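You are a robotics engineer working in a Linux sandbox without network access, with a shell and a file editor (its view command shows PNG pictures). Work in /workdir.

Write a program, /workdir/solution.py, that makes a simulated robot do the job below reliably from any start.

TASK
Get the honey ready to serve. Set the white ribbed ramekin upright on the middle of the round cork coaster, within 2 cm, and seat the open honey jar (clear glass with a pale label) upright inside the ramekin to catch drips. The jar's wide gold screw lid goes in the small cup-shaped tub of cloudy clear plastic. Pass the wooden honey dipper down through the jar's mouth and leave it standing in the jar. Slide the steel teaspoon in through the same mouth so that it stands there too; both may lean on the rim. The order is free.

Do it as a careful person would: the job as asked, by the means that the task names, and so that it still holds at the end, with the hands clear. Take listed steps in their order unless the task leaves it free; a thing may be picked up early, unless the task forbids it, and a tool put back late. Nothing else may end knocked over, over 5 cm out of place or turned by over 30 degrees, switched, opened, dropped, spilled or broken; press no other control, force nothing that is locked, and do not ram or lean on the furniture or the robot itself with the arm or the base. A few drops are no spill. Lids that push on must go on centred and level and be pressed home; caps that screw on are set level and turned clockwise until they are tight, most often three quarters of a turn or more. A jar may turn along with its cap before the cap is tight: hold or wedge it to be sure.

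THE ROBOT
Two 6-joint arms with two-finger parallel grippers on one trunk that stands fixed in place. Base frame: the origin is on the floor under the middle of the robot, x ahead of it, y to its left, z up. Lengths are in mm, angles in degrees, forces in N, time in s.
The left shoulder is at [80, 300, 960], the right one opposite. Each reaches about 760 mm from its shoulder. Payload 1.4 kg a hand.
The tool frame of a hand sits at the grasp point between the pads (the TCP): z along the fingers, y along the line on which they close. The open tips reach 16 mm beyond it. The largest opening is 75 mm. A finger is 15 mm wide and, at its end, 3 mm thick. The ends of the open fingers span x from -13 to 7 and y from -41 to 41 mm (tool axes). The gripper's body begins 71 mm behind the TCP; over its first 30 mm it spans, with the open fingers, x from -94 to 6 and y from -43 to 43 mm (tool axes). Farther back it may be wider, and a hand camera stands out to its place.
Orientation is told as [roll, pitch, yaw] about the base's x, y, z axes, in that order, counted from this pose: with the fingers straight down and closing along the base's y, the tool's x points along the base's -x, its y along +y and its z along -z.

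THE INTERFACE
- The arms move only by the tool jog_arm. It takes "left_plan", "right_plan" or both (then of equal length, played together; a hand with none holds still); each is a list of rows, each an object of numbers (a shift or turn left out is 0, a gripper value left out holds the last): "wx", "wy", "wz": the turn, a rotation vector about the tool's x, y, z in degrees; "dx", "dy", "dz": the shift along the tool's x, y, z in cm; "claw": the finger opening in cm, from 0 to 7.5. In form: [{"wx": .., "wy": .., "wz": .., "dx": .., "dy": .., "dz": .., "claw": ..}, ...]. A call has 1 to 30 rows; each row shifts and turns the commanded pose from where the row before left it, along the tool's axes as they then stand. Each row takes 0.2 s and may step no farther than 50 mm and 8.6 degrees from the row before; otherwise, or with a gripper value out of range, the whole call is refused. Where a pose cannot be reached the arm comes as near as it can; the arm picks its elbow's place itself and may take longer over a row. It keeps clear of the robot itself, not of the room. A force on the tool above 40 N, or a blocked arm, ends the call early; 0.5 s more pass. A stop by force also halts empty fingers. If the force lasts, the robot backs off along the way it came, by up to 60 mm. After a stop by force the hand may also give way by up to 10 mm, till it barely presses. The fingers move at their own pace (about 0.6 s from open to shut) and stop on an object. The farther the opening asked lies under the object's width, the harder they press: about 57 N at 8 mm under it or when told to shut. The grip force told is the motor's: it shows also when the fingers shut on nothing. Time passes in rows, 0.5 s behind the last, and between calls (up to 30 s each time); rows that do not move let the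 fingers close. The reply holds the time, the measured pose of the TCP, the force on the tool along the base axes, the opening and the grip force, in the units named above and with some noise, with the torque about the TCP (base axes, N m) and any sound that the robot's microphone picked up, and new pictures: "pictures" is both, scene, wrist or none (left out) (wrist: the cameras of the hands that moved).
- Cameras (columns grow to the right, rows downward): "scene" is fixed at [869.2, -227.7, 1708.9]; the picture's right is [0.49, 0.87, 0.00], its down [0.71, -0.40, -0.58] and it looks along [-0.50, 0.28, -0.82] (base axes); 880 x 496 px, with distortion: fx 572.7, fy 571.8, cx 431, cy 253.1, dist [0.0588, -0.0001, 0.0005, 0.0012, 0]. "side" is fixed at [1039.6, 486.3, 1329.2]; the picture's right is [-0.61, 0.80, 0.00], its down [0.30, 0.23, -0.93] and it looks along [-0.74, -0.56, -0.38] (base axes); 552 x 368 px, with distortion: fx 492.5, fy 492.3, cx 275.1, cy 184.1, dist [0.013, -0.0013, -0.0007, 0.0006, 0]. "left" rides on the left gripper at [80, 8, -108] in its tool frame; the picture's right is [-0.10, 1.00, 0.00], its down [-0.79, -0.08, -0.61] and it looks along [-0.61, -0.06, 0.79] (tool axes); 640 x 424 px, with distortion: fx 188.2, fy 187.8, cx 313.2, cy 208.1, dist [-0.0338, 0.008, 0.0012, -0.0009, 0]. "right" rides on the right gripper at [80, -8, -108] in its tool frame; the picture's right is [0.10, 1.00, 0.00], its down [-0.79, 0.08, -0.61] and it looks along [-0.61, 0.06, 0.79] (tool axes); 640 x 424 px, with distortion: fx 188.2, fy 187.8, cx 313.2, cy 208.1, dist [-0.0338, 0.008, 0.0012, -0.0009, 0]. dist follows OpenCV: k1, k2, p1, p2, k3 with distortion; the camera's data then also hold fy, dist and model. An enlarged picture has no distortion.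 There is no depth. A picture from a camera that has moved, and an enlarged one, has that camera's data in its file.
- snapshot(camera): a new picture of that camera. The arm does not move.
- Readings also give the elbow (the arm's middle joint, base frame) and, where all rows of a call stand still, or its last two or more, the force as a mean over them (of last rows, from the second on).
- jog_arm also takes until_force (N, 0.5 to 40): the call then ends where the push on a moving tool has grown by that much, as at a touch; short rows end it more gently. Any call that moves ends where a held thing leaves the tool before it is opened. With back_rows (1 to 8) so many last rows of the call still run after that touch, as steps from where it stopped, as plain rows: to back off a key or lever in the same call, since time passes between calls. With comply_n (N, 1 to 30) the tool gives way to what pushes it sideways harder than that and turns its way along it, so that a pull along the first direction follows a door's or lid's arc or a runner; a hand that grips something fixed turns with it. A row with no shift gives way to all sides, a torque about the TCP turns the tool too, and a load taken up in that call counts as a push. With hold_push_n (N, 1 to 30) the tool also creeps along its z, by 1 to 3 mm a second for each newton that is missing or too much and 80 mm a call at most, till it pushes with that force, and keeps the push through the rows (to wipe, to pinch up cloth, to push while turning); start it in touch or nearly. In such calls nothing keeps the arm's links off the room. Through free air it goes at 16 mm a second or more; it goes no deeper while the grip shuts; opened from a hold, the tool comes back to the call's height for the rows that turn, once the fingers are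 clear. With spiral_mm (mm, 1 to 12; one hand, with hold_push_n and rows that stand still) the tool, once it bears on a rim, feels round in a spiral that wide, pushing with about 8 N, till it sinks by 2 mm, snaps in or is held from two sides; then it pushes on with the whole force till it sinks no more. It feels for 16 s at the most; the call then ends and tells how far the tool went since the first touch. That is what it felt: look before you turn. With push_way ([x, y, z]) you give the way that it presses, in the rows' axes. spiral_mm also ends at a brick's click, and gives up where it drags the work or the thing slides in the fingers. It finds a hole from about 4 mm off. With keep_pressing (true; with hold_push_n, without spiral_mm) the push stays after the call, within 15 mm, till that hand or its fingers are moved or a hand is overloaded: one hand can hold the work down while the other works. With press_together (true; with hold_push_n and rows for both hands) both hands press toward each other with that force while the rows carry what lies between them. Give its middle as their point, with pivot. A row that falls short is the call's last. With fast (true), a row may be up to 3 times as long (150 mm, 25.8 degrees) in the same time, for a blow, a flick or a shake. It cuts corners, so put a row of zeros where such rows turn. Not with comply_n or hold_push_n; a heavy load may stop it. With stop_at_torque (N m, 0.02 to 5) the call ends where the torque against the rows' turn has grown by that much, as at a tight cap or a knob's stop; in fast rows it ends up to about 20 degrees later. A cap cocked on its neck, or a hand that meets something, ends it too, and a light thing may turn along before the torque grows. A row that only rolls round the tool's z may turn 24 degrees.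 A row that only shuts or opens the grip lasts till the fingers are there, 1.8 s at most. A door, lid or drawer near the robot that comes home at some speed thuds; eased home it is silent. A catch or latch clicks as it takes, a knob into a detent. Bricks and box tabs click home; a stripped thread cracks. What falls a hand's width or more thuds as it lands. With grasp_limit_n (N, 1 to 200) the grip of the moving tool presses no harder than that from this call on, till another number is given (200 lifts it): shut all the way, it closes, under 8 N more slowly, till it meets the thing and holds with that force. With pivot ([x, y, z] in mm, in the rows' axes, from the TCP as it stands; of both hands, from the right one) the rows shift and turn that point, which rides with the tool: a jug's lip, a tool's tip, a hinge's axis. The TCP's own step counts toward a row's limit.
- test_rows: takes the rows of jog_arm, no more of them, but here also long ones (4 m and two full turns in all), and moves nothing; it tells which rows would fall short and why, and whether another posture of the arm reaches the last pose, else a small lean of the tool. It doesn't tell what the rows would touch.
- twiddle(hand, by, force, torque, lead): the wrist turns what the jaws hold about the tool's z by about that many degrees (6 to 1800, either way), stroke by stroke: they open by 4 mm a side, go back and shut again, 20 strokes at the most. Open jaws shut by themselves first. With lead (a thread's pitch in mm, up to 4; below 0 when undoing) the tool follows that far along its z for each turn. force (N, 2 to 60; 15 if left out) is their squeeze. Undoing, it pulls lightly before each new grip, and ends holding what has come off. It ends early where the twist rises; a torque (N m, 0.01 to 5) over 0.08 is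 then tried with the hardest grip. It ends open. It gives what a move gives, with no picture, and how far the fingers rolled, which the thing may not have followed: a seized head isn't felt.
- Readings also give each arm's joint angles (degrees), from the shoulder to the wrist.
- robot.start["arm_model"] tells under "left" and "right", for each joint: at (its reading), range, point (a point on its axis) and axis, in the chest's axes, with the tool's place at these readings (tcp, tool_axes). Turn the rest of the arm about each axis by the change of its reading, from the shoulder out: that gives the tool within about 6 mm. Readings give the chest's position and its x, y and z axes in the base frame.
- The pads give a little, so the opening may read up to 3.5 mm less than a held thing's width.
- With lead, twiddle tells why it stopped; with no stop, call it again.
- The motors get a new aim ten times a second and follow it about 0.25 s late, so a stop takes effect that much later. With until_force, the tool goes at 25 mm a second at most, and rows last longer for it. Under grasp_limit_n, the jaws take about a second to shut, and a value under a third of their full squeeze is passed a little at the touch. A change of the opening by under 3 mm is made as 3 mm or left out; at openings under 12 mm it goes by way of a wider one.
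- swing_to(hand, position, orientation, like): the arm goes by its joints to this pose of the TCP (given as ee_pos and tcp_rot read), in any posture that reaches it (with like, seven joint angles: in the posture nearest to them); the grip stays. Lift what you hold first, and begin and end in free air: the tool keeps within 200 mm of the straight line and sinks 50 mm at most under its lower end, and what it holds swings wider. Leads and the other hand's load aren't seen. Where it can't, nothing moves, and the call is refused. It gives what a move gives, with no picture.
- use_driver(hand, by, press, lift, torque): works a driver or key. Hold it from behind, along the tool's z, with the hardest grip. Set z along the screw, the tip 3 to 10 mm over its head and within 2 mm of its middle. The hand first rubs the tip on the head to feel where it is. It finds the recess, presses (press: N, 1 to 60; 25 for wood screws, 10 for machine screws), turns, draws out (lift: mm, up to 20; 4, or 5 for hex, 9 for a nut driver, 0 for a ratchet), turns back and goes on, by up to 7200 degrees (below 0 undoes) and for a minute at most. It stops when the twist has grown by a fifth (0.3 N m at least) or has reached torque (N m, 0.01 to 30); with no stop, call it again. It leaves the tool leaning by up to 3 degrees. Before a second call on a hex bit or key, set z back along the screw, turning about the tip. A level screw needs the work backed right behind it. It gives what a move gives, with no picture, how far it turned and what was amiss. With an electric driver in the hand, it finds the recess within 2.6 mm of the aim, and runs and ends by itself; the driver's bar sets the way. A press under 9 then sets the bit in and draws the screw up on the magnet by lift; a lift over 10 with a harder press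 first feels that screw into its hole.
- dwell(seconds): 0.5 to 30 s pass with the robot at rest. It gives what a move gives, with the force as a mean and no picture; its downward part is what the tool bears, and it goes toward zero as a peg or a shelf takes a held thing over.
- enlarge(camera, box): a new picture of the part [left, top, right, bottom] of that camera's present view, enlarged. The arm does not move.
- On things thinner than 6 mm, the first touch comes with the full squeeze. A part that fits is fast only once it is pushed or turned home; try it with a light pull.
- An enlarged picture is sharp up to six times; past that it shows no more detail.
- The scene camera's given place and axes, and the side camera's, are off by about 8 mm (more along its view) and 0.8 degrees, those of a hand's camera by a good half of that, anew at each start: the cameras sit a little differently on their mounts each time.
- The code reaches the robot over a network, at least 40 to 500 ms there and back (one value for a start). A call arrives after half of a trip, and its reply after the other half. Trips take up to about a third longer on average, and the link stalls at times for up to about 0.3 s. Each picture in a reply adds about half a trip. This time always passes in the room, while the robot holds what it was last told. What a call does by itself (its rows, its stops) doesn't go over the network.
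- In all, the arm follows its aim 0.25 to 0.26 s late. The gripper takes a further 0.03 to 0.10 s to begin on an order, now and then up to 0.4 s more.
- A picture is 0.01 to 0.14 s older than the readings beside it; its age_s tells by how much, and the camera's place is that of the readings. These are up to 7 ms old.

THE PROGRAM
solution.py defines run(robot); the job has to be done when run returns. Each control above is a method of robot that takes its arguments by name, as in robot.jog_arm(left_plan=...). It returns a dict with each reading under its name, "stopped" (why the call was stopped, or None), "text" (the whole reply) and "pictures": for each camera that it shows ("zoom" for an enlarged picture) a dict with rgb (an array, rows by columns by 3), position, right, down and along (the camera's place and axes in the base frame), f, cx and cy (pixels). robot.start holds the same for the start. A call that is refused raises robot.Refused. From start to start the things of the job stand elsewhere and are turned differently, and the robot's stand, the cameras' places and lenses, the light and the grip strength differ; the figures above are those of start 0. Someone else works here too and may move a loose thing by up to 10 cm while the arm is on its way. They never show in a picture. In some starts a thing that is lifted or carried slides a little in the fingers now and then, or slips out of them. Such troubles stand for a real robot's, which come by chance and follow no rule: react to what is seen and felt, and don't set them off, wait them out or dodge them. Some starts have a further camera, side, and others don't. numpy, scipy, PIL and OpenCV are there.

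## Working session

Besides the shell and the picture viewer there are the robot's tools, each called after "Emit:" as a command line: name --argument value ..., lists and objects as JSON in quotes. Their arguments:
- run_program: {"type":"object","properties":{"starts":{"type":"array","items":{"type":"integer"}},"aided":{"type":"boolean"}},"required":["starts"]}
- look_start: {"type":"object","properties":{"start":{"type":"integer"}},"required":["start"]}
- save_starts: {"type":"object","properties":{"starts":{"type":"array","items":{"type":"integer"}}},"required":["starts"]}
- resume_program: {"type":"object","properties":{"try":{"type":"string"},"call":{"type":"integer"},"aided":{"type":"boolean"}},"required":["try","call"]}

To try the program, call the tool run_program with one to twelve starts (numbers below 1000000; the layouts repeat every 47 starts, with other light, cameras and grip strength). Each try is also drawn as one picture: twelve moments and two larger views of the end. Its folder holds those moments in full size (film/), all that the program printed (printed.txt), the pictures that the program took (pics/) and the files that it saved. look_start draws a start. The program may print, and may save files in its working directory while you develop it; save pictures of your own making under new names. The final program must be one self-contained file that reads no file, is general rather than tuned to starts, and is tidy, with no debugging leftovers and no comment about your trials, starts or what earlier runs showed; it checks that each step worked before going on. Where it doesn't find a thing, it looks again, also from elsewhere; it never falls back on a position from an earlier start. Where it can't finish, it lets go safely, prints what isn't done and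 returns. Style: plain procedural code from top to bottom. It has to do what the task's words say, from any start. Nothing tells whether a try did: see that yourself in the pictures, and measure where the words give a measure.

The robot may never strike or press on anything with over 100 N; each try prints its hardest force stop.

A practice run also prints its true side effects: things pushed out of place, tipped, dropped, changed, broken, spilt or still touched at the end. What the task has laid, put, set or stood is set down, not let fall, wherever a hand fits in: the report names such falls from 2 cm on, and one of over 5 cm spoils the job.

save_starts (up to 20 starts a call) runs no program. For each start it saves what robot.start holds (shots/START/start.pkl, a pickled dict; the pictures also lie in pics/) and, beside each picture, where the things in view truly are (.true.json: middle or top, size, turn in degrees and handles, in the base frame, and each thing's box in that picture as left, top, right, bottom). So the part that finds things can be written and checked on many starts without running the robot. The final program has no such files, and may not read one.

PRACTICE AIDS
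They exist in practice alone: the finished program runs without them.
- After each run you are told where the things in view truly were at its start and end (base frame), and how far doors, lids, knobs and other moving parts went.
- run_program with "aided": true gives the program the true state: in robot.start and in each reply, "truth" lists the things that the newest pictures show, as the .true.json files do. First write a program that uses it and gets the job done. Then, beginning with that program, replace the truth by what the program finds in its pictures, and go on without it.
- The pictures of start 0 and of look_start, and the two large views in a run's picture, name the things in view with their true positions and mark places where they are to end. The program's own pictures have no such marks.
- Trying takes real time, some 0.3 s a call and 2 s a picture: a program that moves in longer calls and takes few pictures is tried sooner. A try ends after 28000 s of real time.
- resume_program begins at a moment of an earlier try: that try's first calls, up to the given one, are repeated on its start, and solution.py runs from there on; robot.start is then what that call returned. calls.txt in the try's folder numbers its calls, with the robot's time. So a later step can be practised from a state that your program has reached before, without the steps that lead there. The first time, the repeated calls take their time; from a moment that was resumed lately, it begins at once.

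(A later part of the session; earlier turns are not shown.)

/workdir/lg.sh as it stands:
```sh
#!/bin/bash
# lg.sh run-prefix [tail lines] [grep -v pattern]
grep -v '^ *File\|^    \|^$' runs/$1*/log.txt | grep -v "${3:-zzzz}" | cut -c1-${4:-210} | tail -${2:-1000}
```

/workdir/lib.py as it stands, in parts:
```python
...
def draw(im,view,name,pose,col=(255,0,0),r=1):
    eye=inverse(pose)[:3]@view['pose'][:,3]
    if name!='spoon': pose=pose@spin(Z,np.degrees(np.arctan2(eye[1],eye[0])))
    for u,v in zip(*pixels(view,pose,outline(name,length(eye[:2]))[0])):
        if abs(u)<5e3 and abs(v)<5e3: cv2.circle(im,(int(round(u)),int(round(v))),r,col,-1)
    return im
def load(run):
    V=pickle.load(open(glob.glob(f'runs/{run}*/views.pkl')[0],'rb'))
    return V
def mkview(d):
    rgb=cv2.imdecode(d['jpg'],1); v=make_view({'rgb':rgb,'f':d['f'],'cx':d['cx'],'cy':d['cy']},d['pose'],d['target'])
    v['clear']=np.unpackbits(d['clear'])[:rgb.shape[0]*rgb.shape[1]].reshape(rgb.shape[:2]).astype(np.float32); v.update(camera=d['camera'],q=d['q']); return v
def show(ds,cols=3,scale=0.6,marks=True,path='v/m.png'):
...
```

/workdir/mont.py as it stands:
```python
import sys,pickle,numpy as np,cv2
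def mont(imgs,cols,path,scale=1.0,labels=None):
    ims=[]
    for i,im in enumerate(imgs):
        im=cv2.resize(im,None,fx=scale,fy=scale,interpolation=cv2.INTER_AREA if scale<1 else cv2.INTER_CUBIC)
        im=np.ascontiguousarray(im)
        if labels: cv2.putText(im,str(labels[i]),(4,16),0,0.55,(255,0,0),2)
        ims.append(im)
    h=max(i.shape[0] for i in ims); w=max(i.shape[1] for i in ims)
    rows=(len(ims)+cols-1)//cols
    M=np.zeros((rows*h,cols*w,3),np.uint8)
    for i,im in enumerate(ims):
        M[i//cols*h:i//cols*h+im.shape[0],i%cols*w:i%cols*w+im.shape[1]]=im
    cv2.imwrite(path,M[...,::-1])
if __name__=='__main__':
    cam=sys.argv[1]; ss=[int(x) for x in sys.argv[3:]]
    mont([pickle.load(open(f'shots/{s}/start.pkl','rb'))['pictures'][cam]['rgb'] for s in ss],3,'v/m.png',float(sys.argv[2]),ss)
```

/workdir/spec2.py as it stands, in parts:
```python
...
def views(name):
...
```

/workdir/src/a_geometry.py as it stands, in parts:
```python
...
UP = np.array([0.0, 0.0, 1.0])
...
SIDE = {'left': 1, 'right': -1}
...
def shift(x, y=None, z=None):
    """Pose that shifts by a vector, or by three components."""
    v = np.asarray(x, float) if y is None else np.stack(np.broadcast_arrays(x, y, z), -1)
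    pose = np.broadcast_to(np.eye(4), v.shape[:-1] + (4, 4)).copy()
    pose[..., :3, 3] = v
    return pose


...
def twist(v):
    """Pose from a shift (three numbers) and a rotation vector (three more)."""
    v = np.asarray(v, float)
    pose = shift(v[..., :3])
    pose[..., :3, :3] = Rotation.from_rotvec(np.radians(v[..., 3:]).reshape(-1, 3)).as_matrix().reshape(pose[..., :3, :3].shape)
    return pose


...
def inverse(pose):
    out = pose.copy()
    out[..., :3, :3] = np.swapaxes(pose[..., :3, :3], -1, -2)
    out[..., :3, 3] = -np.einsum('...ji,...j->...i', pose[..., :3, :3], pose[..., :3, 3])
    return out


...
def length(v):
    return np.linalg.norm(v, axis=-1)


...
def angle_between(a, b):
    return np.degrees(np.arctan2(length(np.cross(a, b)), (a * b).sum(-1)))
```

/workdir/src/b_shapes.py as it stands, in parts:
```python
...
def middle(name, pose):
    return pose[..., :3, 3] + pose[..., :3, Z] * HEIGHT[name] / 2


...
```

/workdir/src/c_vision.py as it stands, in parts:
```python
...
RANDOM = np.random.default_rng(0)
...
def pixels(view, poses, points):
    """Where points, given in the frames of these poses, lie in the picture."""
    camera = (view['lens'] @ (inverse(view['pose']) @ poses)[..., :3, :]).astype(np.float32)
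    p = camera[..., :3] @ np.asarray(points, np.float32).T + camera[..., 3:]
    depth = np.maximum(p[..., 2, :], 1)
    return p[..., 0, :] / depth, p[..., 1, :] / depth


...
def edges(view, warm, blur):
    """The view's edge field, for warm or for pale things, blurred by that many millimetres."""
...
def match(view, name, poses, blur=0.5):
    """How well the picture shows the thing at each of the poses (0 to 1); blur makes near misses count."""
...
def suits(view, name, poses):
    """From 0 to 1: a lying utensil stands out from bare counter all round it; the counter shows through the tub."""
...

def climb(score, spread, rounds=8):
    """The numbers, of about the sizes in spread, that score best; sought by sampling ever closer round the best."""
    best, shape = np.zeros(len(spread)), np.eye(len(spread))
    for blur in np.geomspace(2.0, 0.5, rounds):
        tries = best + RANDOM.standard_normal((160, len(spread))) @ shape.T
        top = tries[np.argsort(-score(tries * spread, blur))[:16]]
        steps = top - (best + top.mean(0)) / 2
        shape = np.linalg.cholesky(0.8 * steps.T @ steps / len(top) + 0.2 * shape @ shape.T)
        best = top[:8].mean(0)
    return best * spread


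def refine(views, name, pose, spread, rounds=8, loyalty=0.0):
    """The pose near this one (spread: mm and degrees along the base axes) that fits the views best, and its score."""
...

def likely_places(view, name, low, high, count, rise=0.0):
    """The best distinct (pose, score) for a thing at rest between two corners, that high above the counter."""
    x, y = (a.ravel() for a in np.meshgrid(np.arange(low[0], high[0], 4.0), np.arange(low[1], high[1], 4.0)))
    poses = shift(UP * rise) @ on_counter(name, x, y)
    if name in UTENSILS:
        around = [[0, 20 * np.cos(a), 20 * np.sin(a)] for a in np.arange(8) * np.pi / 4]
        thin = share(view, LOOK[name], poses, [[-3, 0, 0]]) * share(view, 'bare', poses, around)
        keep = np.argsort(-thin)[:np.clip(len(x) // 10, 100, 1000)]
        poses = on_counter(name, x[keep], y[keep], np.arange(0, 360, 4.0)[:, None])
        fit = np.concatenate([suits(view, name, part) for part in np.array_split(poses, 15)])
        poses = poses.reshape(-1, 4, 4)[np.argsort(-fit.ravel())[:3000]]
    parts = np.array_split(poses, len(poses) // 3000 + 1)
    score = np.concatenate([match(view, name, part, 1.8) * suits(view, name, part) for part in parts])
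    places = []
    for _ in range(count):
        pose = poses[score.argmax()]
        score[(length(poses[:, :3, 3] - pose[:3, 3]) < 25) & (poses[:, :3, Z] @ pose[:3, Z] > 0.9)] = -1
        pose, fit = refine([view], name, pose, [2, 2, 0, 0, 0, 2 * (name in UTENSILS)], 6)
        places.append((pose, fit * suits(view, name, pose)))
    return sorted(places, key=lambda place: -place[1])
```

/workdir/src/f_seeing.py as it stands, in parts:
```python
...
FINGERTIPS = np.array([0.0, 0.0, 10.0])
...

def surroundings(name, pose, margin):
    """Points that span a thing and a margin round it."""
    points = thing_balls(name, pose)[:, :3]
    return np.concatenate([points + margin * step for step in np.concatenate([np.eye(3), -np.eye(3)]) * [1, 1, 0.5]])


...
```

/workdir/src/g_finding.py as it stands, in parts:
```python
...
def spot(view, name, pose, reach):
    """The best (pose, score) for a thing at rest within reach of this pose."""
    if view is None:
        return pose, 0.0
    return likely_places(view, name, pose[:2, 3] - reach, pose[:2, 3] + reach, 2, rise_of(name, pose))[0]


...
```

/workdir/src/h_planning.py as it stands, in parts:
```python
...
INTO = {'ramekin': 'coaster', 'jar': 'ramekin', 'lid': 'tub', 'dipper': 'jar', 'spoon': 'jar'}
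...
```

Emit:
run_program --starts '[0,9]' --aided true

```text
start 0: the program ran to its end; ended at 313 s after 233 calls; force stops 0; side effects: none; picture: runs/019_start0/film.png
truly, at the start (base frame, mm): ramekin middle [545.0, -221.0, 923.0], turned -89.0 degrees; coaster middle [589.0, -43.0, 903.0], turned 84.0 degrees; honey jar middle [467.0, 15.0, 948.0], turned 106.0 degrees; lid middle [460.0, 110.0, 907.0], turned -90.0 degrees; clear plastic tub middle [621.0, 129.0, 936.0], turned 76.0 degrees; honey dipper middle [451.0, -108.0, 912.0], turned 179.0 degrees; honey jar top [467.0, 15.0, 904.0], turned 106.0 degrees; teaspoon middle [547.0, 266.0, 907.0], turned 125.0 degrees; parsley sprig middle [662.0, -378.0, 909.0], turned 94.0 degrees; parsley sprig middle [712.0, -335.0, 909.0], turned 86.0 degrees
truly, at the end (base frame, mm): ramekin middle [592.0, -41.0, 929.0], turned -75.0 degrees; coaster middle [589.0, -43.0, 903.0], turned 84.0 degrees; honey jar middle [590.0, -43.0, 962.0], turned 95.0 degrees; lid middle [621.0, 129.0, 911.0], turned -82.0 degrees; clear plastic tub middle [621.0, 129.0, 936.0], turned 75.0 degrees; honey dipper middle [582.0, -52.0, 983.0], turned 51.0 degrees; honey jar top [590.0, -43.0, 918.0], turned 95.0 degrees; teaspoon middle [547.0, 266.0, 907.0], turned 125.0 degrees; piece of bread middle [764.0, 76.0, 974.0]; piece of bread middle [783.0, 101.0, 956.0]; piece of bread middle [791.0, 108.0, 977.0]; piece of bread middle [749.0, 45.0, 980.0]; piece of bread middle [809.0, 96.0, 961.0]; piece of bread middle [749.0, 26.0, 961.0]; piece of bread middle [801.0, 70.0, 950.0]; piece of bread middle [787.0, 51.0, 981.0]
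EXC <run_path>.Mishap: the spoon is no longer where it was

start 9: the program ran to its end; ended at 178 s after 127 calls; force stops 0; side effects: none; picture: runs/019_start9/film.png
truly, at the start (base frame, mm): ramekin middle [551.0, -189.0, 923.0], turned 0.0 degrees; coaster middle [623.0, -37.0, 903.0], turned -6.0 degrees; honey jar middle [491.0, 10.0, 948.0], turned -165.0 degrees; lid middle [460.0, 110.0, 907.0], turned -90.0 degrees; clear plastic tub middle [612.0, 135.0, 936.0], turned 39.0 degrees; honey dipper middle [441.0, -260.0, 912.0], turned -68.0 degrees; honey jar top [491.0, 10.0, 904.0], turned -165.0 degrees; teaspoon middle [478.0, 288.0, 907.0], turned 40.0 degrees; parsley sprig middle [662.0, -378.0, 909.0], turned 94.0 degrees; parsley sprig middle [712.0, -335.0, 909.0], turned 86.0 degrees
truly, at the end (base frame, mm): ramekin middle [621.0, -39.0, 929.0], turned -2.0 degrees; coaster middle [623.0, -37.0, 903.0], turned -6.0 degrees; honey jar middle [618.0, -39.0, 962.0], turned -176.0 degrees; lid middle [612.0, 135.0, 913.0], turned -36.0 degrees; clear plastic tub middle [612.0, 135.0, 936.0], turned 39.0 degrees; honey dipper middle [441.0, -260.0, 912.0], turned -68.0 degrees; honey jar top [618.0, -39.0, 918.0], turned -176.0 degrees; teaspoon middle [478.0, 288.0, 907.0], turned 40.0 degrees; piece of bread middle [749.0, 45.0, 980.0]; piece of bread middle [764.0, 8.0, 971.0]; piece of bread middle [773.0, 25.0, 968.0]; piece of bread middle [784.0, -4.0, 956.0]; piece of bread middle [764.0, 76.0, 974.0]; piece of bread middle [755.0, 84.0, 950.0]; piece of bread middle [802.0, 5.0, 968.0]; piece of bread middle [787.0, 51.0, 981.0]
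EXC <run_path>.Mishap: the right arm stopped: out of reach
```

```bash
cd /workdir; ./lg.sh 019_start0 60 'settle'; echo; ./lg.sh 019_start9 12; python - <<'EOF'
from lib import *
V=load('019_start0'); show([d for d in V if d['call']>128],5,0.5)
EOF
```

```text
[ 49   76]  in_hand 0.59 change [ 0.3  0.3  1.  -0.6 -0.6  0.2] err [ 4.1 -3.6 -2.2] tilt 1.1 11 w 58.5
[ 53   78]  line_up [-7.9  0.5  1.3] err [-4.  -3.7 -1.5] tilt 0.11 11 w 58.5 seat err [-3.6 -3.1  0. ]
[ 57   83]  fingers 75 -> 74.5 0.0
[ 61   89] RESULT lid err [-3.6 -3.1 77. ] 0 rel [  0.   0. -25.]
[ 61   89] PLAN ramekin right cost 0.01 tilt 45.0 held [  0. -41.  39.] stop None
[ 62   91]  fingers 34 -> 33.8 0.0
[ 65   96] look_at right ramekin moved 3.29 err [-5.4 -2.6 -0. ]
[ 69  102]  fingers 0 -> 6.5 52.3
[ 73  105]  in_hand 0.28 change [-3.1  0.3  6.   1.8  5.9  0.9] err [-4.4 -3.8 -0.6] tilt 6.95 1 w 6.5
[ 73  105]  way_in tip [0. 0. 6.] axis [  0.   0. 100.] way [  0.   0. 100.]
[ 76  110]  in_hand 0.42 change [-0.9  0.7 -1.5 -0.1 -1.8 -0.7] err [-4.5 -1.8  1.9] tilt 1.84 6 w 6.5
[ 81  113]  line_up [ 0.2  0.8 -1.2] err [-3.6 -1.3  1.4] tilt 0.72 4 w 6.5 seat err [-4.5 -2.5 -0. ]
[ 90  123]  touch 8 at 4.12 miss [-2.4 -2.3 -5.3] F [ 2.1  1.3 -2.5]
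[ 90  123]    steps [[0.3 0.8 18.9] [-0.7 -0.2 19.5] [-0.5 0.1 15.6] [-0.6 -0.4 12.6] [-1.9 -0.6 9.9] [-3.1 -1.6 10.2] [-3.3 -2.0 10.1]]
[ 91  124]  fingers 34 -> 34.5 0.1
[ 96  132] RESULT ramekin err [-7.5 -4.5 -0. ] 0 rel [ 3.  2. 26.]
[ 96  132] PLAN jar right cost 0.04 tilt 56.0 held [ 0.   0.  92.9] stop None
[ 97  134]  fingers 75 -> 74.5 0.0
[100  140] look_at right jar moved 4.56 err [-2.  -0.7 -0. ]
[104  146]  fingers 0 -> 52.0 34.4
[108  150]  in_hand 0.24 change [ 0.3  1.3 -3.   0.6 -3.9  0.7] err [-1.9 -1.7  1.1] tilt 2.85 2 w 52.0
[108  150]  way_in tip [0. 0. 8.] axis [  0.   0. 100.] way [  0.   0. 100.]
[112  156]  in_hand 0.32 change [ 0.1  0.3 -0.6  0.9  0.1 -1.4] err [-0.  -4.8  2.2] tilt 1.81 5 w 52.0
[116  158]  line_up [-9.3 -0.5  0.4] err [-10.1  -4.1   2.9] tilt 0.56 5 w 52.0 seat err [-7.5 -4.5 -0. ]
[132  175]  touch 12 at 3.32 miss [ 0.4  0.4 -3.4] F [-6.  -3.4 -5.3]
[132  175]    steps [[1.6 1.2 48.2] [-0.5 -0.8 45.2] [-0.1 0.2 36.4] [-0.0 0.3 30.2] [-0.0 0.1 26.2] [-0.1 0.2 21.8] [-0.7 -0.2 18.8] [-1.6 -0.8 18.4] [-3.0 -1.3 17.8] [-4.0 -1.4 17.2] [-4.1 -1.8 17.3]]
[133  177]  fingers 75 -> 75.0 0.0
[138  185] RESULT jar err [-5.5 -2.5 -0. ] 0 rel [-2. -2. 33.]
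[138  185] PLAN dipper right cost 6.34 tilt 10.39 held [-7.8  1.1  6.4] stop [ 460. -120.]
[139  188]  fingers 28 -> 28.2 0.0
[142  192] look_at right dipper moved 3.49 err [-6.6 -1.3 -3.7]
[154  206]  touch 9 at 0.59 miss [ 1.3  1.7 -2.2] F [-2.2 -1.  -0.4]
[154  206]    steps [[-1.5 -1.4 26.2] [-1.6 -1.1 22.4] [-0.6 -0.1 15.3] [-1.4 -0.8 14.5] [0.2 -0.4 9.7] [0.1 -0.0 9.3] [0.1 0.1 9.3] [0.2 -0.5 9.1]]
[155  207]  fingers 0 -> 6.2 46.5
[157  209]  in_hand 0.23 change [-1.3 -1.5  1.   0.1  0.1  0.3] err [-5.1 -3.9 -4.4] tilt 86.61 1 w 6.2
[161  216]  in_hand 0.4 change [-1.6 -1.   0.7  0.2  0.5 -0.6] err [-7.2 -6.8 -5.1] tilt 86.45 0 w 6.2
[173  228]  touch 10 at -3.31 miss [-1.4  0.7  2.3] F [0.3 0.1 1.7]
[173  228]    steps [[-1.7 -0.8 35.4] [0.4 -0.3 24.6] [-0.2 -0.7 22.4] [-0.1 0.4 17.1] [0.5 0.5 11.1] [-0.3 -0.3 9.5] [-0.4 -0.4 9.0] [-0.8 -0.5 8.6] [-0.8 -0.6 8.4]]
[174  229]  fingers 28 -> 28.2 0.0
[178  236] RESULT dipper err [-8.  -7.  -3.7] 0 rel [-122.  -70.  -50.]
[178  236] PLAN dipper right cost 2.88 tilt 15.5 held [-10.7   1.5 -46.9] stop None
[179  238]  fingers 28 -> 28.2 0.1
[182  243] look_at right dipper moved 4.81 err [-8.4 -2.2 -3.7]
[192  254]  touch 9 at -0.98 miss [ 0.  -0.2 -0.2] F [4.8 0.8 0.6]
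[192  254]    steps [[0.7 -1.1 27.8] [-0.5 -0.6 22.6] [-0.5 -0.6 18.1] [0.2 -0.4 14.6] [-0.8 0.1 10.4] [-0.8 -0.1 8.9] [-0.2 -0.6 8.5] [-0.2 -0.8 8.6]]
[193  256]  fingers 0 -> 7.5 43.7
[195  257]  in_hand 0.75 change [ 0.3 -1.  -0.5  0.1 -2.8  0.6] err [-7.1 -4.9 -5.1] tilt 89.32 1 w 7.5
[195  257]  way_in tip [ 7.7 11.7  4. ] axis [ 13.3  20.2 -97. ] way [-13.7 -20.8 100. ]
[200  270]  in_hand 0.21 change [ 0.   1.1  0.1 -0.  -1.4  0.2] err [ 1.1 -2.5  1.7] tilt 164.83 100 w 7.5
[204  272]  line_up [-8.1 -1.8  0.2] err [-7.1 -5.2  1.5] tilt 165.88 99 w 7.5 seat err [-5.5 -2.5 -0. ]
[224  297]  touch 18 at 2.89 miss [-0.1  0.5 -4.1] F [ 0.1 -0.1 -3.6]
[224  297]    steps [[-1.0 -2.0 127.2] [0.4 -1.1 119.2] [1.0 0.9 110.1] [-1.5 -0.2 103.5] [0.8 -0.2 94.9] [0.5 -0.1 87.2] [-0.1 0.6 78.2] [-0.0 0.2 70.5] [0.1 0.0 63.9] [-0.3 0.2 53.8] [-0.3 -0.4 47.6] [-0.4 -0
[225  298]  fingers 28 -> 28.5 0.1
[229  304] RESULT dipper err [0.9 4.1 2.9] 109 rel [-8. -9. 21.]
[229  304] PLAN spoon left cost 11.13 tilt 21.48 held [ -8.9   1.  -12.3] stop [430. -30.]
[230  307]  fingers 26 -> 25.8 0.1
[233  313] look_at left spoon moved None err [-3.6 -2.9 -0. ]
[233  313] Traceback (most recent call last):
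<run_path>.Mishap: the spoon is no longer where it was
[233  313] END real 440.34 pics 49

[105  153]  in_hand 0.32 change [ 0.3  0.7  0.7  0.3 -0.7  0.7] err [7.6 3.2 0.2] tilt 0.81 1 w 52.1
[105  153]  way_in tip [0. 0. 8.] axis [  0.   0. 100.] way [  0.   0. 100.]
[108  159]  settle 2 miss [-0.   0.8 -0.2] trim [-0.2 -1.6 -1.5]
[109  159]  in_hand 0.37 change [-0.1  0.7 -0.7  0.4 -1.5  0.2] err [9.5 0.8 0.6] tilt 1.5 1 w 52.1
[110  161]  settle 1 miss [-0.8 -0.7 -1.4] trim [-0.2 -1.6 -1.5]
[112  161]  line_up [-2.  -2.  -0.9] err [ 6.7 -0.6  0.6] tilt 0.12 2 w 52.1 seat err [ 9.   2.7 -0. ]
[113  163]  settle 1 miss [-0.  -0.8 -0.6] trim [-0.2 -1.6 -1.5]
[126  176]  touch 13 at 0.82 miss [ 3.2  0.4 -1.6] F [-7.  -2.7 -4.8]
[126  176]    steps [[-1.1 -0.5 50.9] [-0.2 -0.9 44.3] [-0.1 -0.4 35.9] [-0.1 0.1 29.5] [-0.9 -0.9 26.3] [-1.5 0.8 23.7] [0.1 -0.1 17.8] [-0.8 -0.1 16.2] [-0.9 -0.1 15.3] [-2.6 -0.2 15.1] [-2.5 -0.3 15.0] [-3.2
[127  178] Traceback (most recent call last):
<run_path>.Mishap: the right arm stopped: out of reach
[127  178] END real 252.26 pics 34
```

View /workdir/v/m.png

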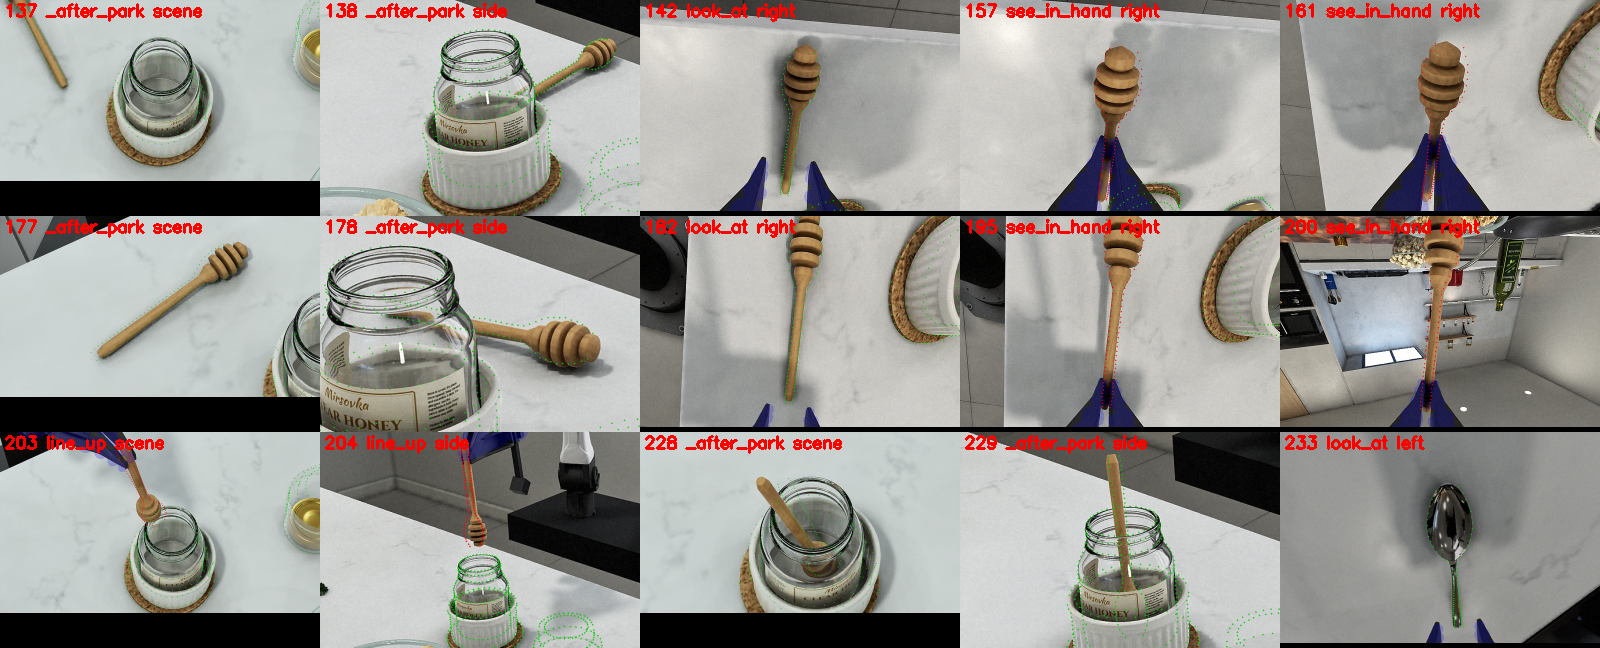

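```bash
cd /workdir; python - <<'EOF'
from lib import *
V=load('019_start0'); d=V[-1]; v=mkview(d); P=d['places']['spoon']
pose,s=spot(v,'spoon',P,20); print(s,(pose-P)[:3,3],match(v,'spoon',pose),suits(v,'spoon',pose),v['scale'])
p,s=refine([v],'spoon',P,[3,3,0,0,0,2]); print(s,(p-P)[:3,3],suits(v,'spoon',p))
ims=[draw(v['rgb'].astype(np.uint8).copy(),v,'spoon',p)]+[np.dstack([v[k]*255]*3).astype(np.uint8) for k in ('steel','bare')]
for d in V:
    if d['call'] in (49,52,53,112,115,116):
        v=mkview(d); h='left' if d['call']<60 else 'right'; ims.append(draw(v['rgb'].astype(np.uint8).copy(),v,d['held'],d['tools'][h]@d['in_hand']))
mont([cv2.resize(i,None,fx=480/i.shape[1],fy=480/i.shape[1],interpolation=cv2.INTER_AREA) for i in ims],3,'v/m.png')
Q=pickle.load(open('runs/019_start9/q.pkl','rb'))
for c,h,held,aim,lead,trim,q,n in Q[-6:]:
    print(c,h[0],held,n,'aim',aim,'trim',trim,'q',q)
EOF
```

```text
0.46090108 [-0.78 -0.33  0.  ] 0.71971756 0.6403916 2.2749719630083716
0.71956754 [-0.79 -0.36  0.  ] 0.64820564
121 r jar 1 aim [25.38 42.8  55.52 24.3  -0.91 -1.92] trim [-0.08 -0.5  -1.23 -1.38 -0.03  0.24] q [25.47 43.12 55.56 24.03 -1.16 -2.02]
122 r jar 1 aim [25.38 42.69 56.62 23.31 -0.91 -1.92] trim [-0.09 -0.55 -1.18 -1.33  0.01  0.27] q [25.43 42.65 56.74 23.01 -1.1  -1.97]
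123 r jar 1 aim [25.38 42.61 57.68 22.34 -0.91 -1.92] trim [-0.09 -0.59 -1.16 -1.26  0.05  0.29] q [25.37 42.55 57.25 22.2  -1.05 -2.03]
124 r jar 1 aim [25.38 42.54 58.7  21.38 -0.91 -1.92] trim [-0.06 -0.71 -1.07 -1.05  0.08  0.33] q [25.38 41.95 58.59 21.07 -1.05 -2.01]
125 r jar 1 aim [25.38 42.5  59.68 20.44 -0.91 -1.92] trim [-0.04 -0.81 -1.02 -0.82  0.11  0.36] q [25.38 41.66 59.41 20.13 -1.04 -1.98]
126 r jar 2 aim [25.38 42.59 57.86 22.16 -0.91 -1.92] trim [-0.03 -0.95 -0.95 -0.49  0.13  0.38] q [25.51 41.77 58.02 22.83 -1.11 -1.72]
```

View /workdir/v/m.png

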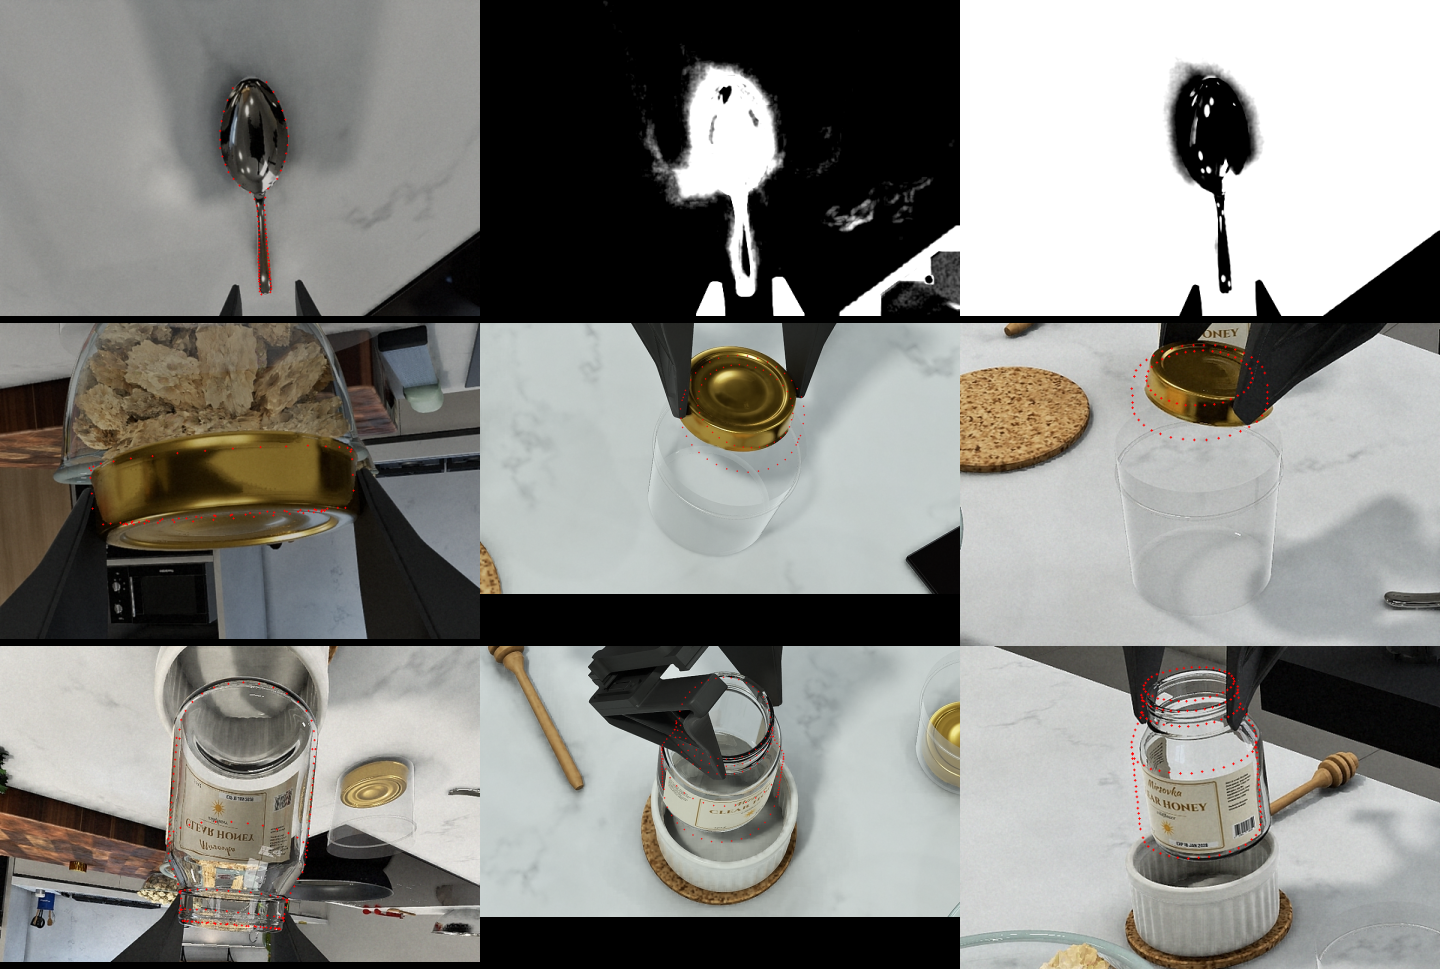

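```bash
cd /workdir; cat > solution.py <<'EOF'
def run(robot):
    r=robot.jog_arm(right_plan=[{'claw':7.5},{'dx':0.0}],grasp_limit_n=200)
    print(r['stopped']); print(r['text'][:900])
EOF
```

```text
(no output)
```

Emit:
resume_program --try "019_start9" --call 126

```text
start 9: the program ran to its end; ended at 178 s after 1 calls; force stops 0; side effects: none; picture: runs/020_start9/film.png
truly, at the start (base frame, mm): ramekin middle [551.0, -189.0, 923.0], turned 0.0 degrees; coaster middle [623.0, -37.0, 903.0], turned -6.0 degrees; honey jar middle [491.0, 10.0, 948.0], turned -165.0 degrees; lid middle [460.0, 110.0, 907.0], turned -90.0 degrees; clear plastic tub middle [612.0, 135.0, 936.0], turned 39.0 degrees; honey dipper middle [441.0, -260.0, 912.0], turned -68.0 degrees; honey jar top [491.0, 10.0, 904.0], turned -165.0 degrees; teaspoon middle [478.0, 288.0, 907.0], turned 40.0 degrees; parsley sprig middle [662.0, -378.0, 909.0], turned 94.0 degrees; parsley sprig middle [712.0, -335.0, 909.0], turned 86.0 degrees
truly, at the end (base frame, mm): ramekin middle [621.0, -39.0, 929.0], turned -2.0 degrees; coaster middle [623.0, -37.0, 903.0], turned -6.0 degrees; honey jar middle [618.0, -39.0, 962.0], turned -176.0 degrees; lid middle [612.0, 135.0, 913.0], turned -36.0 degrees; clear plastic tub middle [612.0, 135.0, 936.0], turned 39.0 degrees; honey dipper middle [441.0, -260.0, 912.0], turned -68.0 degrees; honey jar top [618.0, -39.0, 918.0], turned -176.0 degrees; teaspoon middle [478.0, 288.0, 907.0], turned 40.0 degrees; piece of bread middle [749.0, 45.0, 980.0]; piece of bread middle [764.0, 8.0, 971.0]; piece of bread middle [773.0, 25.0, 968.0]; piece of bread middle [784.0, -4.0, 956.0]; piece of bread middle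 [764.0, 76.0, 974.0]; piece of bread middle [755.0, 84.0, 950.0]; piece of bread middle [802.0, 5.0, 968.0]; piece of bread middle [787.0, 51.0, 981.0]
None
time_s: 178.1
left_ee_pos: [267.9, 373.1, 1088.1]
left_tcp_rot: [0.9, -59.0, 18.7]
left_contact_force: [-0.1, -0.2, 0.3]
left_mean force: [0.15, -0.13, 0.33]
left_ft_torque: [0.04, -0.02, 0.05]
left_width: 74.5
left_grip_force: 0.0
left_joint angles: [-18.8, -50.5, 0.0, 125.4, 46.1, 90.8, 0.0]
left_elbow: [-113.8, 241.0, 1128.0]
right_ee_pos: [627.4, -34.8, 1007.2]
right_tcp_rot: [-3.9, -57.2, 28.8]
right_contact_force: [-0.3, 0.1, 0.3]
right_mean force: [-0.14, 0.0, 0.14]
right_ft_torque: [0.01, -0.02, 0.0]
right_width: 74.9
right_grip_force: 0.0
right_joint angles: [25.5, 42.0, 0.0, 57.8, 23.0, 91.1, -1.8]
right_elbow: [237.0, -215.0, 1155.9]
right hand out of reach, approached as far as the arm can: row 1 (row 1: the arm can't take that pose from this posture; short by 0.0 mm and 3.0 degrees)
right joints allow a turn about the tool's z of: [120.0, -110.0]
chest position: [-0.0, -0.1,
```

```bash
cd /workdir; cat > solution.py <<'EOF'
def run(robot):
    def p(t,r): print(t,r['time_s'],r['right_ee_pos'],r['right_tcp_rot'],r['right_joint angles'],r['right_width'],[l[-90:] for l in r['text'].split('\n') if 'reach' in l or 'swing' in l or 'swung' in l])
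    p('start',robot.start)
    p('zero',robot.jog_arm(right_plan=[{'dx':0.0}]))
    p('open',robot.jog_arm(right_plan=[{'claw':7.5},{'dx':0.0}],grasp_limit_n=200))
    p('zero',robot.jog_arm(right_plan=[{'dx':0.0}]))
    r=robot.jog_arm(right_plan=[{'dz':-1.0}]*6); p('back',r)
    for _ in range(2):
        r=robot.swing_to(hand='right',position=r['right_ee_pos'],orientation=r['right_tcp_rot'],like=r['right_joint angles']); p('swing',r)
EOF
```

```text
(no output)
```

Emit:
resume_program --try "019_start9" --call 126

```text
start 9: the program ran to its end; ended at 184 s after 6 calls; force stops 0; side effects: none; picture: runs/021_start9/film.png
truly, at the start (base frame, mm): ramekin middle [551.0, -189.0, 923.0], turned 0.0 degrees; coaster middle [623.0, -37.0, 903.0], turned -6.0 degrees; honey jar middle [491.0, 10.0, 948.0], turned -165.0 degrees; lid middle [460.0, 110.0, 907.0], turned -90.0 degrees; clear plastic tub middle [612.0, 135.0, 936.0], turned 39.0 degrees; honey dipper middle [441.0, -260.0, 912.0], turned -68.0 degrees; honey jar top [491.0, 10.0, 904.0], turned -165.0 degrees; teaspoon middle [478.0, 288.0, 907.0], turned 40.0 degrees; parsley sprig middle [662.0, -378.0, 909.0], turned 94.0 degrees; parsley sprig middle [712.0, -335.0, 909.0], turned 86.0 degrees
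truly, at the end (base frame, mm): ramekin middle [621.0, -39.0, 929.0], turned -2.0 degrees; coaster middle [623.0, -37.0, 903.0], turned -6.0 degrees; honey jar middle [618.0, -39.0, 962.0], turned -176.0 degrees; lid middle [612.0, 135.0, 913.0], turned -36.0 degrees; clear plastic tub middle [612.0, 135.0, 936.0], turned 39.0 degrees; honey dipper middle [441.0, -260.0, 912.0], turned -68.0 degrees; honey jar top [618.0, -39.0, 918.0], turned -176.0 degrees; teaspoon middle [478.0, 288.0, 907.0], turned 40.0 degrees; piece of bread middle [749.0, 45.0, 980.0]; piece of bread middle [764.0, 8.0, 971.0]; piece of bread middle [773.0, 25.0, 968.0]; piece of bread middle [784.0, -4.0, 956.0]; piece of bread middle [764.0, 76.0, 974.0]; piece of bread middle [787.0, 51.0, 981.0]; piece of bread middle [802.0, 5.0, 968.0]; piece of bread middle [755.0, 84.0, 950.0]
start 176.1 [627.5, -34.1, 1008.1] [-3.8, -57.3, 28.7] [25.5, 41.9, 0.0, 57.7, 22.9, 91.1, -1.7] 51.8 []
zero 177.0 [627.5, -34.1, 1008.3] [-3.8, -57.4, 28.7] [25.5, 41.9, 0.0, 57.7, 22.9, 91.1, -1.7] 51.8 []
open 178.8 [627.5, -34.7, 1007.1] [-3.9, -57.2, 28.8] [25.5, 42.0, 0.0, 57.7, 23.0, 91.1, -1.8] 74.9 []
zero 179.8 [627.5, -34.7, 1007.2] [-3.9, -57.2, 28.8] [25.5, 42.0, 0.0, 57.7, 23.0, 91.1, -1.8] 74.9 []
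back 181.7 [587.7, -53.4, 1050.8] [-3.8, -59.5, 28.7] [25.5, 28.5, 0.0, 71.0, 20.9, 91.1, -1.6] 74.9 []
swing 182.7 [587.9, -53.6, 1049.1] [-3.9, -59.3, 28.7] [25.4, 28.6, 0.0, 71.2, 20.8, 91.1, -1.7] 74.9 []
swing 183.6 [588.0, -53.8, 1049.2] [-3.9, -59.3, 28.7] [25.4, 28.6, 0.0, 71.2, 20.8, 91.1, -1.7] 74.9 []
```

```bash
cd /workdir; python - <<'EOF'
s=open('src/c_vision.py').read()
a=s.index("def climb("); b=s.index("def likely_places")
s=s[:a]+'''def climb(score, spread, rounds=8, starts=1):
    """The numbers, of about the sizes in spread, that score best; sought by sampling ever closer round the best."""
    count, found = 20 * max(np.count_nonzero(spread > 0.01), 3) ** 2, []
    for _ in range(starts):
        best, shape = np.zeros(len(spread)), np.eye(len(spread))
        for blur in np.geomspace(2.0, 0.5, rounds):
            tries = best + RANDOM.standard_normal((count, len(spread))) @ shape.T
            top = tries[np.argsort(-score(tries * spread, blur))[:24]]
            steps = top - (best + top.mean(0)) / 2
            shape = np.linalg.cholesky(0.8 * steps.T @ steps / len(top) + 0.2 * shape @ shape.T)
            best = top[:8].mean(0)
        found.append(best * spread)
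    return found[score(np.array(found), 0.5).argmax()]


def refine(views, name, pose, spread, rounds=8, starts=1, loyalty=0.0, about=None):
    """The pose near this one that fits the views best, and its score. Spread: mm and degrees along the axes of about."""
    about, spread = shift(middle(name, pose)) if about is None else about, np.array(spread) + 1e-6

    def moved(v):
        return about @ twist(v) @ inverse(about) @ pose

    def score(v, blur):
        return sum(match(view, name, moved(v), blur) for view in views) - loyalty * length(v / spread) ** 2

    best = moved(climb(score, spread, rounds, starts))
    return best, max(match(view, name, best) for view in views)


'''+s[b:]
open('src/c_vision.py','w').write(s)
s=open('src/f_seeing.py').read()
s=s.replace('''def surroundings(''','''def without(view, name, pose):
    """The view with all that this thing covers left out of the matching."""
    corners = np.transpose(pixels(view, np.eye(4), surroundings(name, pose, 2))).astype(np.int32)
    return {**view, 'clear': cv2.fillConvexPoly(view['clear'].copy(), cv2.convexHull(corners), 0.0)}


def surroundings(''')
open('src/f_seeing.py','w').write(s)
EOF
cat > t7.py <<'EOF'
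from lib import *
for run in sys.argv[1:]:
    V=load(run); print(run)
    for i,d in enumerate(V):
        if not d['held']: continue
        n=d['held']; h=min(SIDE,key=lambda h:length((d['tools'][h]-shift(550,0,950))[:3,3])); T=d['tools'][h]; P=T@d['in_hand']; tr=d['truth']
        if d['who']=='see_in_hand':
            t0=time.time(); out=[]
            for k in range(2):
                p,s=refine([mkview(d)],n,P,[4,1.5,4,3,10,3],12,3,0.004,T@shift(FINGERTIPS)); out.append(f"s{s:.2f} tilt {angle_between(p[:3,Z],UP):.1f} e{middle(n,p)-tr[n]['centre']}")
            print(' ',d['call'],n,'own',*out,'true tilt',tr[n]['tilt'],f'{time.time()-t0:.1f}s')
        if d['who']=='line_up' and d['camera']=='scene':
            seat=INTO[n]; views=[]; info=[]
            for e in V[i:i+2]:
                v=mkview(e); p,s=refine([v],n,P,[6,6,2.5,5,5,5],12,3,0.004)
                there,sc=spot(without(v,n,p),seat,d['places'][seat],10); info.append(f"{sc:.2f} {(there-d['places'][seat])[:2,3]}")
                v['pose']=shift((d['places'][seat]-there)[:3,3])@v['pose']; views.append(v)
            print(' ',d['call'],n,'seat',*info)
            for vs in (views[:1],views[1:],views):
                p,s=refine(vs,n,P,[6,6,2.5,5,5,5],12,3,0.004)
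                print('     ',[v['camera'] for v in vs],f"s{s:.2f} tilt {angle_between(p[:3,Z],UP):.1f}/{tr[n]['tilt']} rel err",(middle(n,p)-middle(seat,d['places'][seat]))-(np.array(tr[n]['centre'])-tr[seat]['centre']))
EOF
python t7.py 019_start0 019_start9 017_start0
```

```text
019_start0
  45 lid own s0.62 tilt 11.5 e[ 3.32 -5.71 -4.16] s0.62 tilt 11.5 e[ 3.38 -5.73 -4.19] true tilt 0 0.4s
  49 lid own s0.68 tilt 1.0 e[ 3.82 -3.51 -2.22] s0.68 tilt 1.0 e[ 3.81 -3.51 -2.21] true tilt 11 0.4s
  52 lid seat 0.64 [-0.04 -0.61] 0.69 [0.7  0.72]
      ['scene'] s0.77 tilt 12.1/11 rel err [-1.92  1.56 -3.67]
      ['side'] s0.46 tilt 8.3/11 rel err [-6.11 -5.81 -6.14]
      ['scene', 'side'] s0.75 tilt 12.0/11 rel err [-0.55  0.01 -0.56]
  73 ramekin own s0.68 tilt 5.4 e[-4.72 -3.56  0.11] s0.68 tilt 5.4 e[-4.76 -3.57  0.13] true tilt 1 0.4s
  76 ramekin own s0.65 tilt 1.7 e[-4.45 -1.75  1.82] s0.65 tilt 1.8 e[-4.5  -1.82  1.9 ] true tilt 6 0.4s
  80 ramekin seat 0.53 [-0.47  0.23] 0.80 [0.92 1.86]
      ['scene'] s0.74 tilt 3.4/4 rel err [ 3.01 -1.09  8.01]
      ['side'] s0.77 tilt 2.4/4 rel err [3.26 4.56 4.12]
      ['scene', 'side'] s0.80 tilt 3.9/4 rel err [0.36 1.36 0.03]
  108 jar own s0.49 tilt 2.8 e[-1.88 -1.66  1.1 ] s0.49 tilt 2.9 e[-1.92 -1.69  1.11] true tilt 2 0.4s
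  112 jar own s0.43 tilt 1.8 e[-0.12 -4.81  2.2 ] s0.42 tilt 1.7 e[-0.03 -4.77  2.32] true tilt 5 0.4s
  115 jar seat 0.68 [2.64 0.88] 0.73 [3.48 3.67]
      ['scene'] s0.74 tilt 4.3/5 rel err [0.07 0.1  5.42]
      ['side'] s0.59 tilt 5.8/5 rel err [-2.95 -3.49 -1.32]
      ['scene', 'side'] s0.62 tilt 4.9/5 rel err [-0.08  0.22  0.47]
  157 dipper own s0.80 tilt 86.6 e[-5.06 -3.93 -4.38] s0.80 tilt 86.6 e[-5.06 -3.93 -4.4 ] true tilt 1 0.3s
  161 dipper own s0.86 tilt 86.4 e[-7.22 -6.82 -5.16] s0.86 tilt 86.4 e[-7.23 -6.8  -5.13] true tilt 0 0.3s
  195 dipper own s0.92 tilt 89.6 e[-7.11 -4.75 -4.97] s0.92 tilt 89.4 e[-7.12 -4.79 -4.93] true tilt 1 0.3s
  200 dipper own s0.71 tilt 163.8 e[ 0.9  -2.56  1.4 ] s0.71 tilt 164.0 e[ 0.98 -2.56  1.46] true tilt 100 0.3s
  203 dipper seat 0.65 [-1.16  0.51] 0.55 [0.07 0.15]
      ['scene'] s0.84 tilt 169.3/99 rel err [-0.24 -0.31  2.63]
      ['side'] s0.63 tilt 166.1/99 rel err [ 1.38 -3.76  1.61]
      ['scene', 'side'] s0.78 tilt 170.5/99 rel err [ 3.74 -1.03  2.65]
019_start9
  43 lid own s0.69 tilt 1.2 e[14.83 -1.15 -1.23] s0.69 tilt 1.1 e[14.85 -1.15 -1.28] true tilt 0 0.4s
  46 lid own s0.68 tilt 0.9 e[14.09  3.72 -1.99] s0.68 tilt 0.9 e[14.07  3.72 -1.98] true tilt 2 0.4s
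  50 lid seat 0.76 [-0.42 -0.21] 0.40 [0.09 0.85]
      ['scene'] s0.36 tilt 6.2/1 rel err [-1.54 -1.32 -1.84]
      ['side'] s0.19 tilt 1.9/1 rel err [4.49 3.19 0.54]
      ['scene', 'side'] s0.26 tilt 1.3/1 rel err [0.49 1.8  0.08]
  70 ramekin own s0.72 tilt 3.7 e[ 5.26 -0.82  2.44] s0.72 tilt 3.7 e[ 5.26 -0.82  2.43] true tilt 3 0.4s
  74 ramekin own s0.69 tilt 0.6 e[ 5.72 -0.35  3.59] s0.69 tilt 0.6 e[ 5.72 -0.37  3.56] true tilt 3 0.4s
  77 ramekin seat 0.62 [-0.61 -0.54] 0.61 [-0.09  0.31]
      ['scene'] s0.74 tilt 1.2/2 rel err [1.56 2.82 0.96]
      ['side'] s0.76 tilt 3.8/2 rel err [0.14 9.47 4.84]
      ['scene', 'side'] s0.70 tilt 3.2/2 rel err [0.14 0.88 0.19]
  105 jar own s0.48 tilt 1.1 e[7.76 3.36 0.12] s0.48 tilt 1.0 e[7.77 3.36 0.13] true tilt 1 0.4s
  109 jar own s0.39 tilt 1.5 e[9.43 0.73 0.67] s0.39 tilt 1.6 e[9.39 0.71 0.65] true tilt 1 0.4s
  111 jar seat 0.68 [-3.44 -0.56] 0.78 [-3.08 -0.22]
      ['scene'] s0.67 tilt 4.2/2 rel err [-1.8 -2.3 -0.5]
      ['side'] s0.52 tilt 6.2/2 rel err [-0.82  1.03 -0.93]
      ['scene', 'side'] s0.65 tilt 3.8/2 rel err [-1.18 -1.37 -0.39]
017_start0
  40 lid own s0.70 tilt 2.5 e[ 0.17 -5.59  1.09] s0.70 tilt 2.4 e[ 0.17 -5.58  1.1 ] true tilt 1 0.4s
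  44 lid own s0.67 tilt 0.6 e[ 2.89 -3.74  0.77] s0.67 tilt 0.5 e[ 2.95 -3.76  0.75] true tilt 2 0.4s
  47 lid seat 0.54 [-0.18 -0.33] 0.68 [0.63 0.89]
      ['scene'] s0.76 tilt 3.5/1 rel err [-1.09  0.07 -1.89]
      ['side'] s0.44 tilt 5.0/1 rel err [-1.95 -1.76 -2.79]
      ['scene', 'side'] s0.75 tilt 2.9/1 rel err [-0.53 -0.72 -0.15]
  66 ramekin own s0.67 tilt 5.8 e[-4.73 -2.3  -0.32] s0.67 tilt 5.8 e[-4.74 -2.3  -0.29] true tilt 1 0.4s
  70 ramekin own s0.67 tilt 1.5 e[-4.84 -2.4   1.08] s0.67 tilt 1.4 e[-4.84 -2.34  1.07] true tilt 5 0.4s
  73 ramekin seat 0.57 [-0.34  0.2 ] 0.79 [0.79 1.69]
      ['scene'] s0.71 tilt 2.4/2 rel err [ 1.56 -0.46  1.49]
      ['side'] s0.70 tilt 0.6/2 rel err [1.92 1.8  1.84]
      ['scene', 'side'] s0.70 tilt 2.5/2 rel err [ 0.58  0.4  -0.84]
  97 jar own s0.41 tilt 0.3 e[-5.4  -2.72  2.35] s0.41 tilt 0.3 e[-5.35 -2.77  2.31] true tilt 1 0.4s
  100 jar own s0.32 tilt 1.2 e[-3.77 -1.42  3.06] s0.32 tilt 1.2 e[-3.77 -1.42  3.06] true tilt 1 0.4s
  104 jar seat 0.66 [ 1.73 -0.07] 0.71 [2.92 2.66]
      ['scene'] s0.75 tilt 2.8/1 rel err [-0.09  0.3   2.55]
      ['side'] s0.53 tilt 3.1/1 rel err [ 0.02 -0.19  1.02]
      ['scene', 'side'] s0.68 tilt 1.5/1 rel err [0.7  0.71 1.46]
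```

```bash
cd /workdir; python - <<'EOF'
from lib import *
V=load('019_start9'); ims=[]
for d in V:
    if d['call'] in (50,51):
        v=mkview(d); P=d['tools']['left']@d['in_hand']; p,s=refine([v],'lid',P,[6,6,2.5,5,5,5],12,3,0.004)
        im=v['rgb'].astype(np.uint8).copy(); ims+=[draw(im,v,'lid',p),np.dstack([v['warm']*255,v['warm']*255,v['clear']*128]).astype(np.uint8)]
        f=edges(v,True,0.5); ims.append(np.dstack([np.clip(length(f)*200,0,255)]*3).astype(np.uint8))
mont([cv2.resize(i,None,fx=500/i.shape[1],fy=500/i.shape[1],interpolation=cv2.INTER_AREA) for i in ims],3,'v/m.png')
EOF
```

```text
(no output)
```

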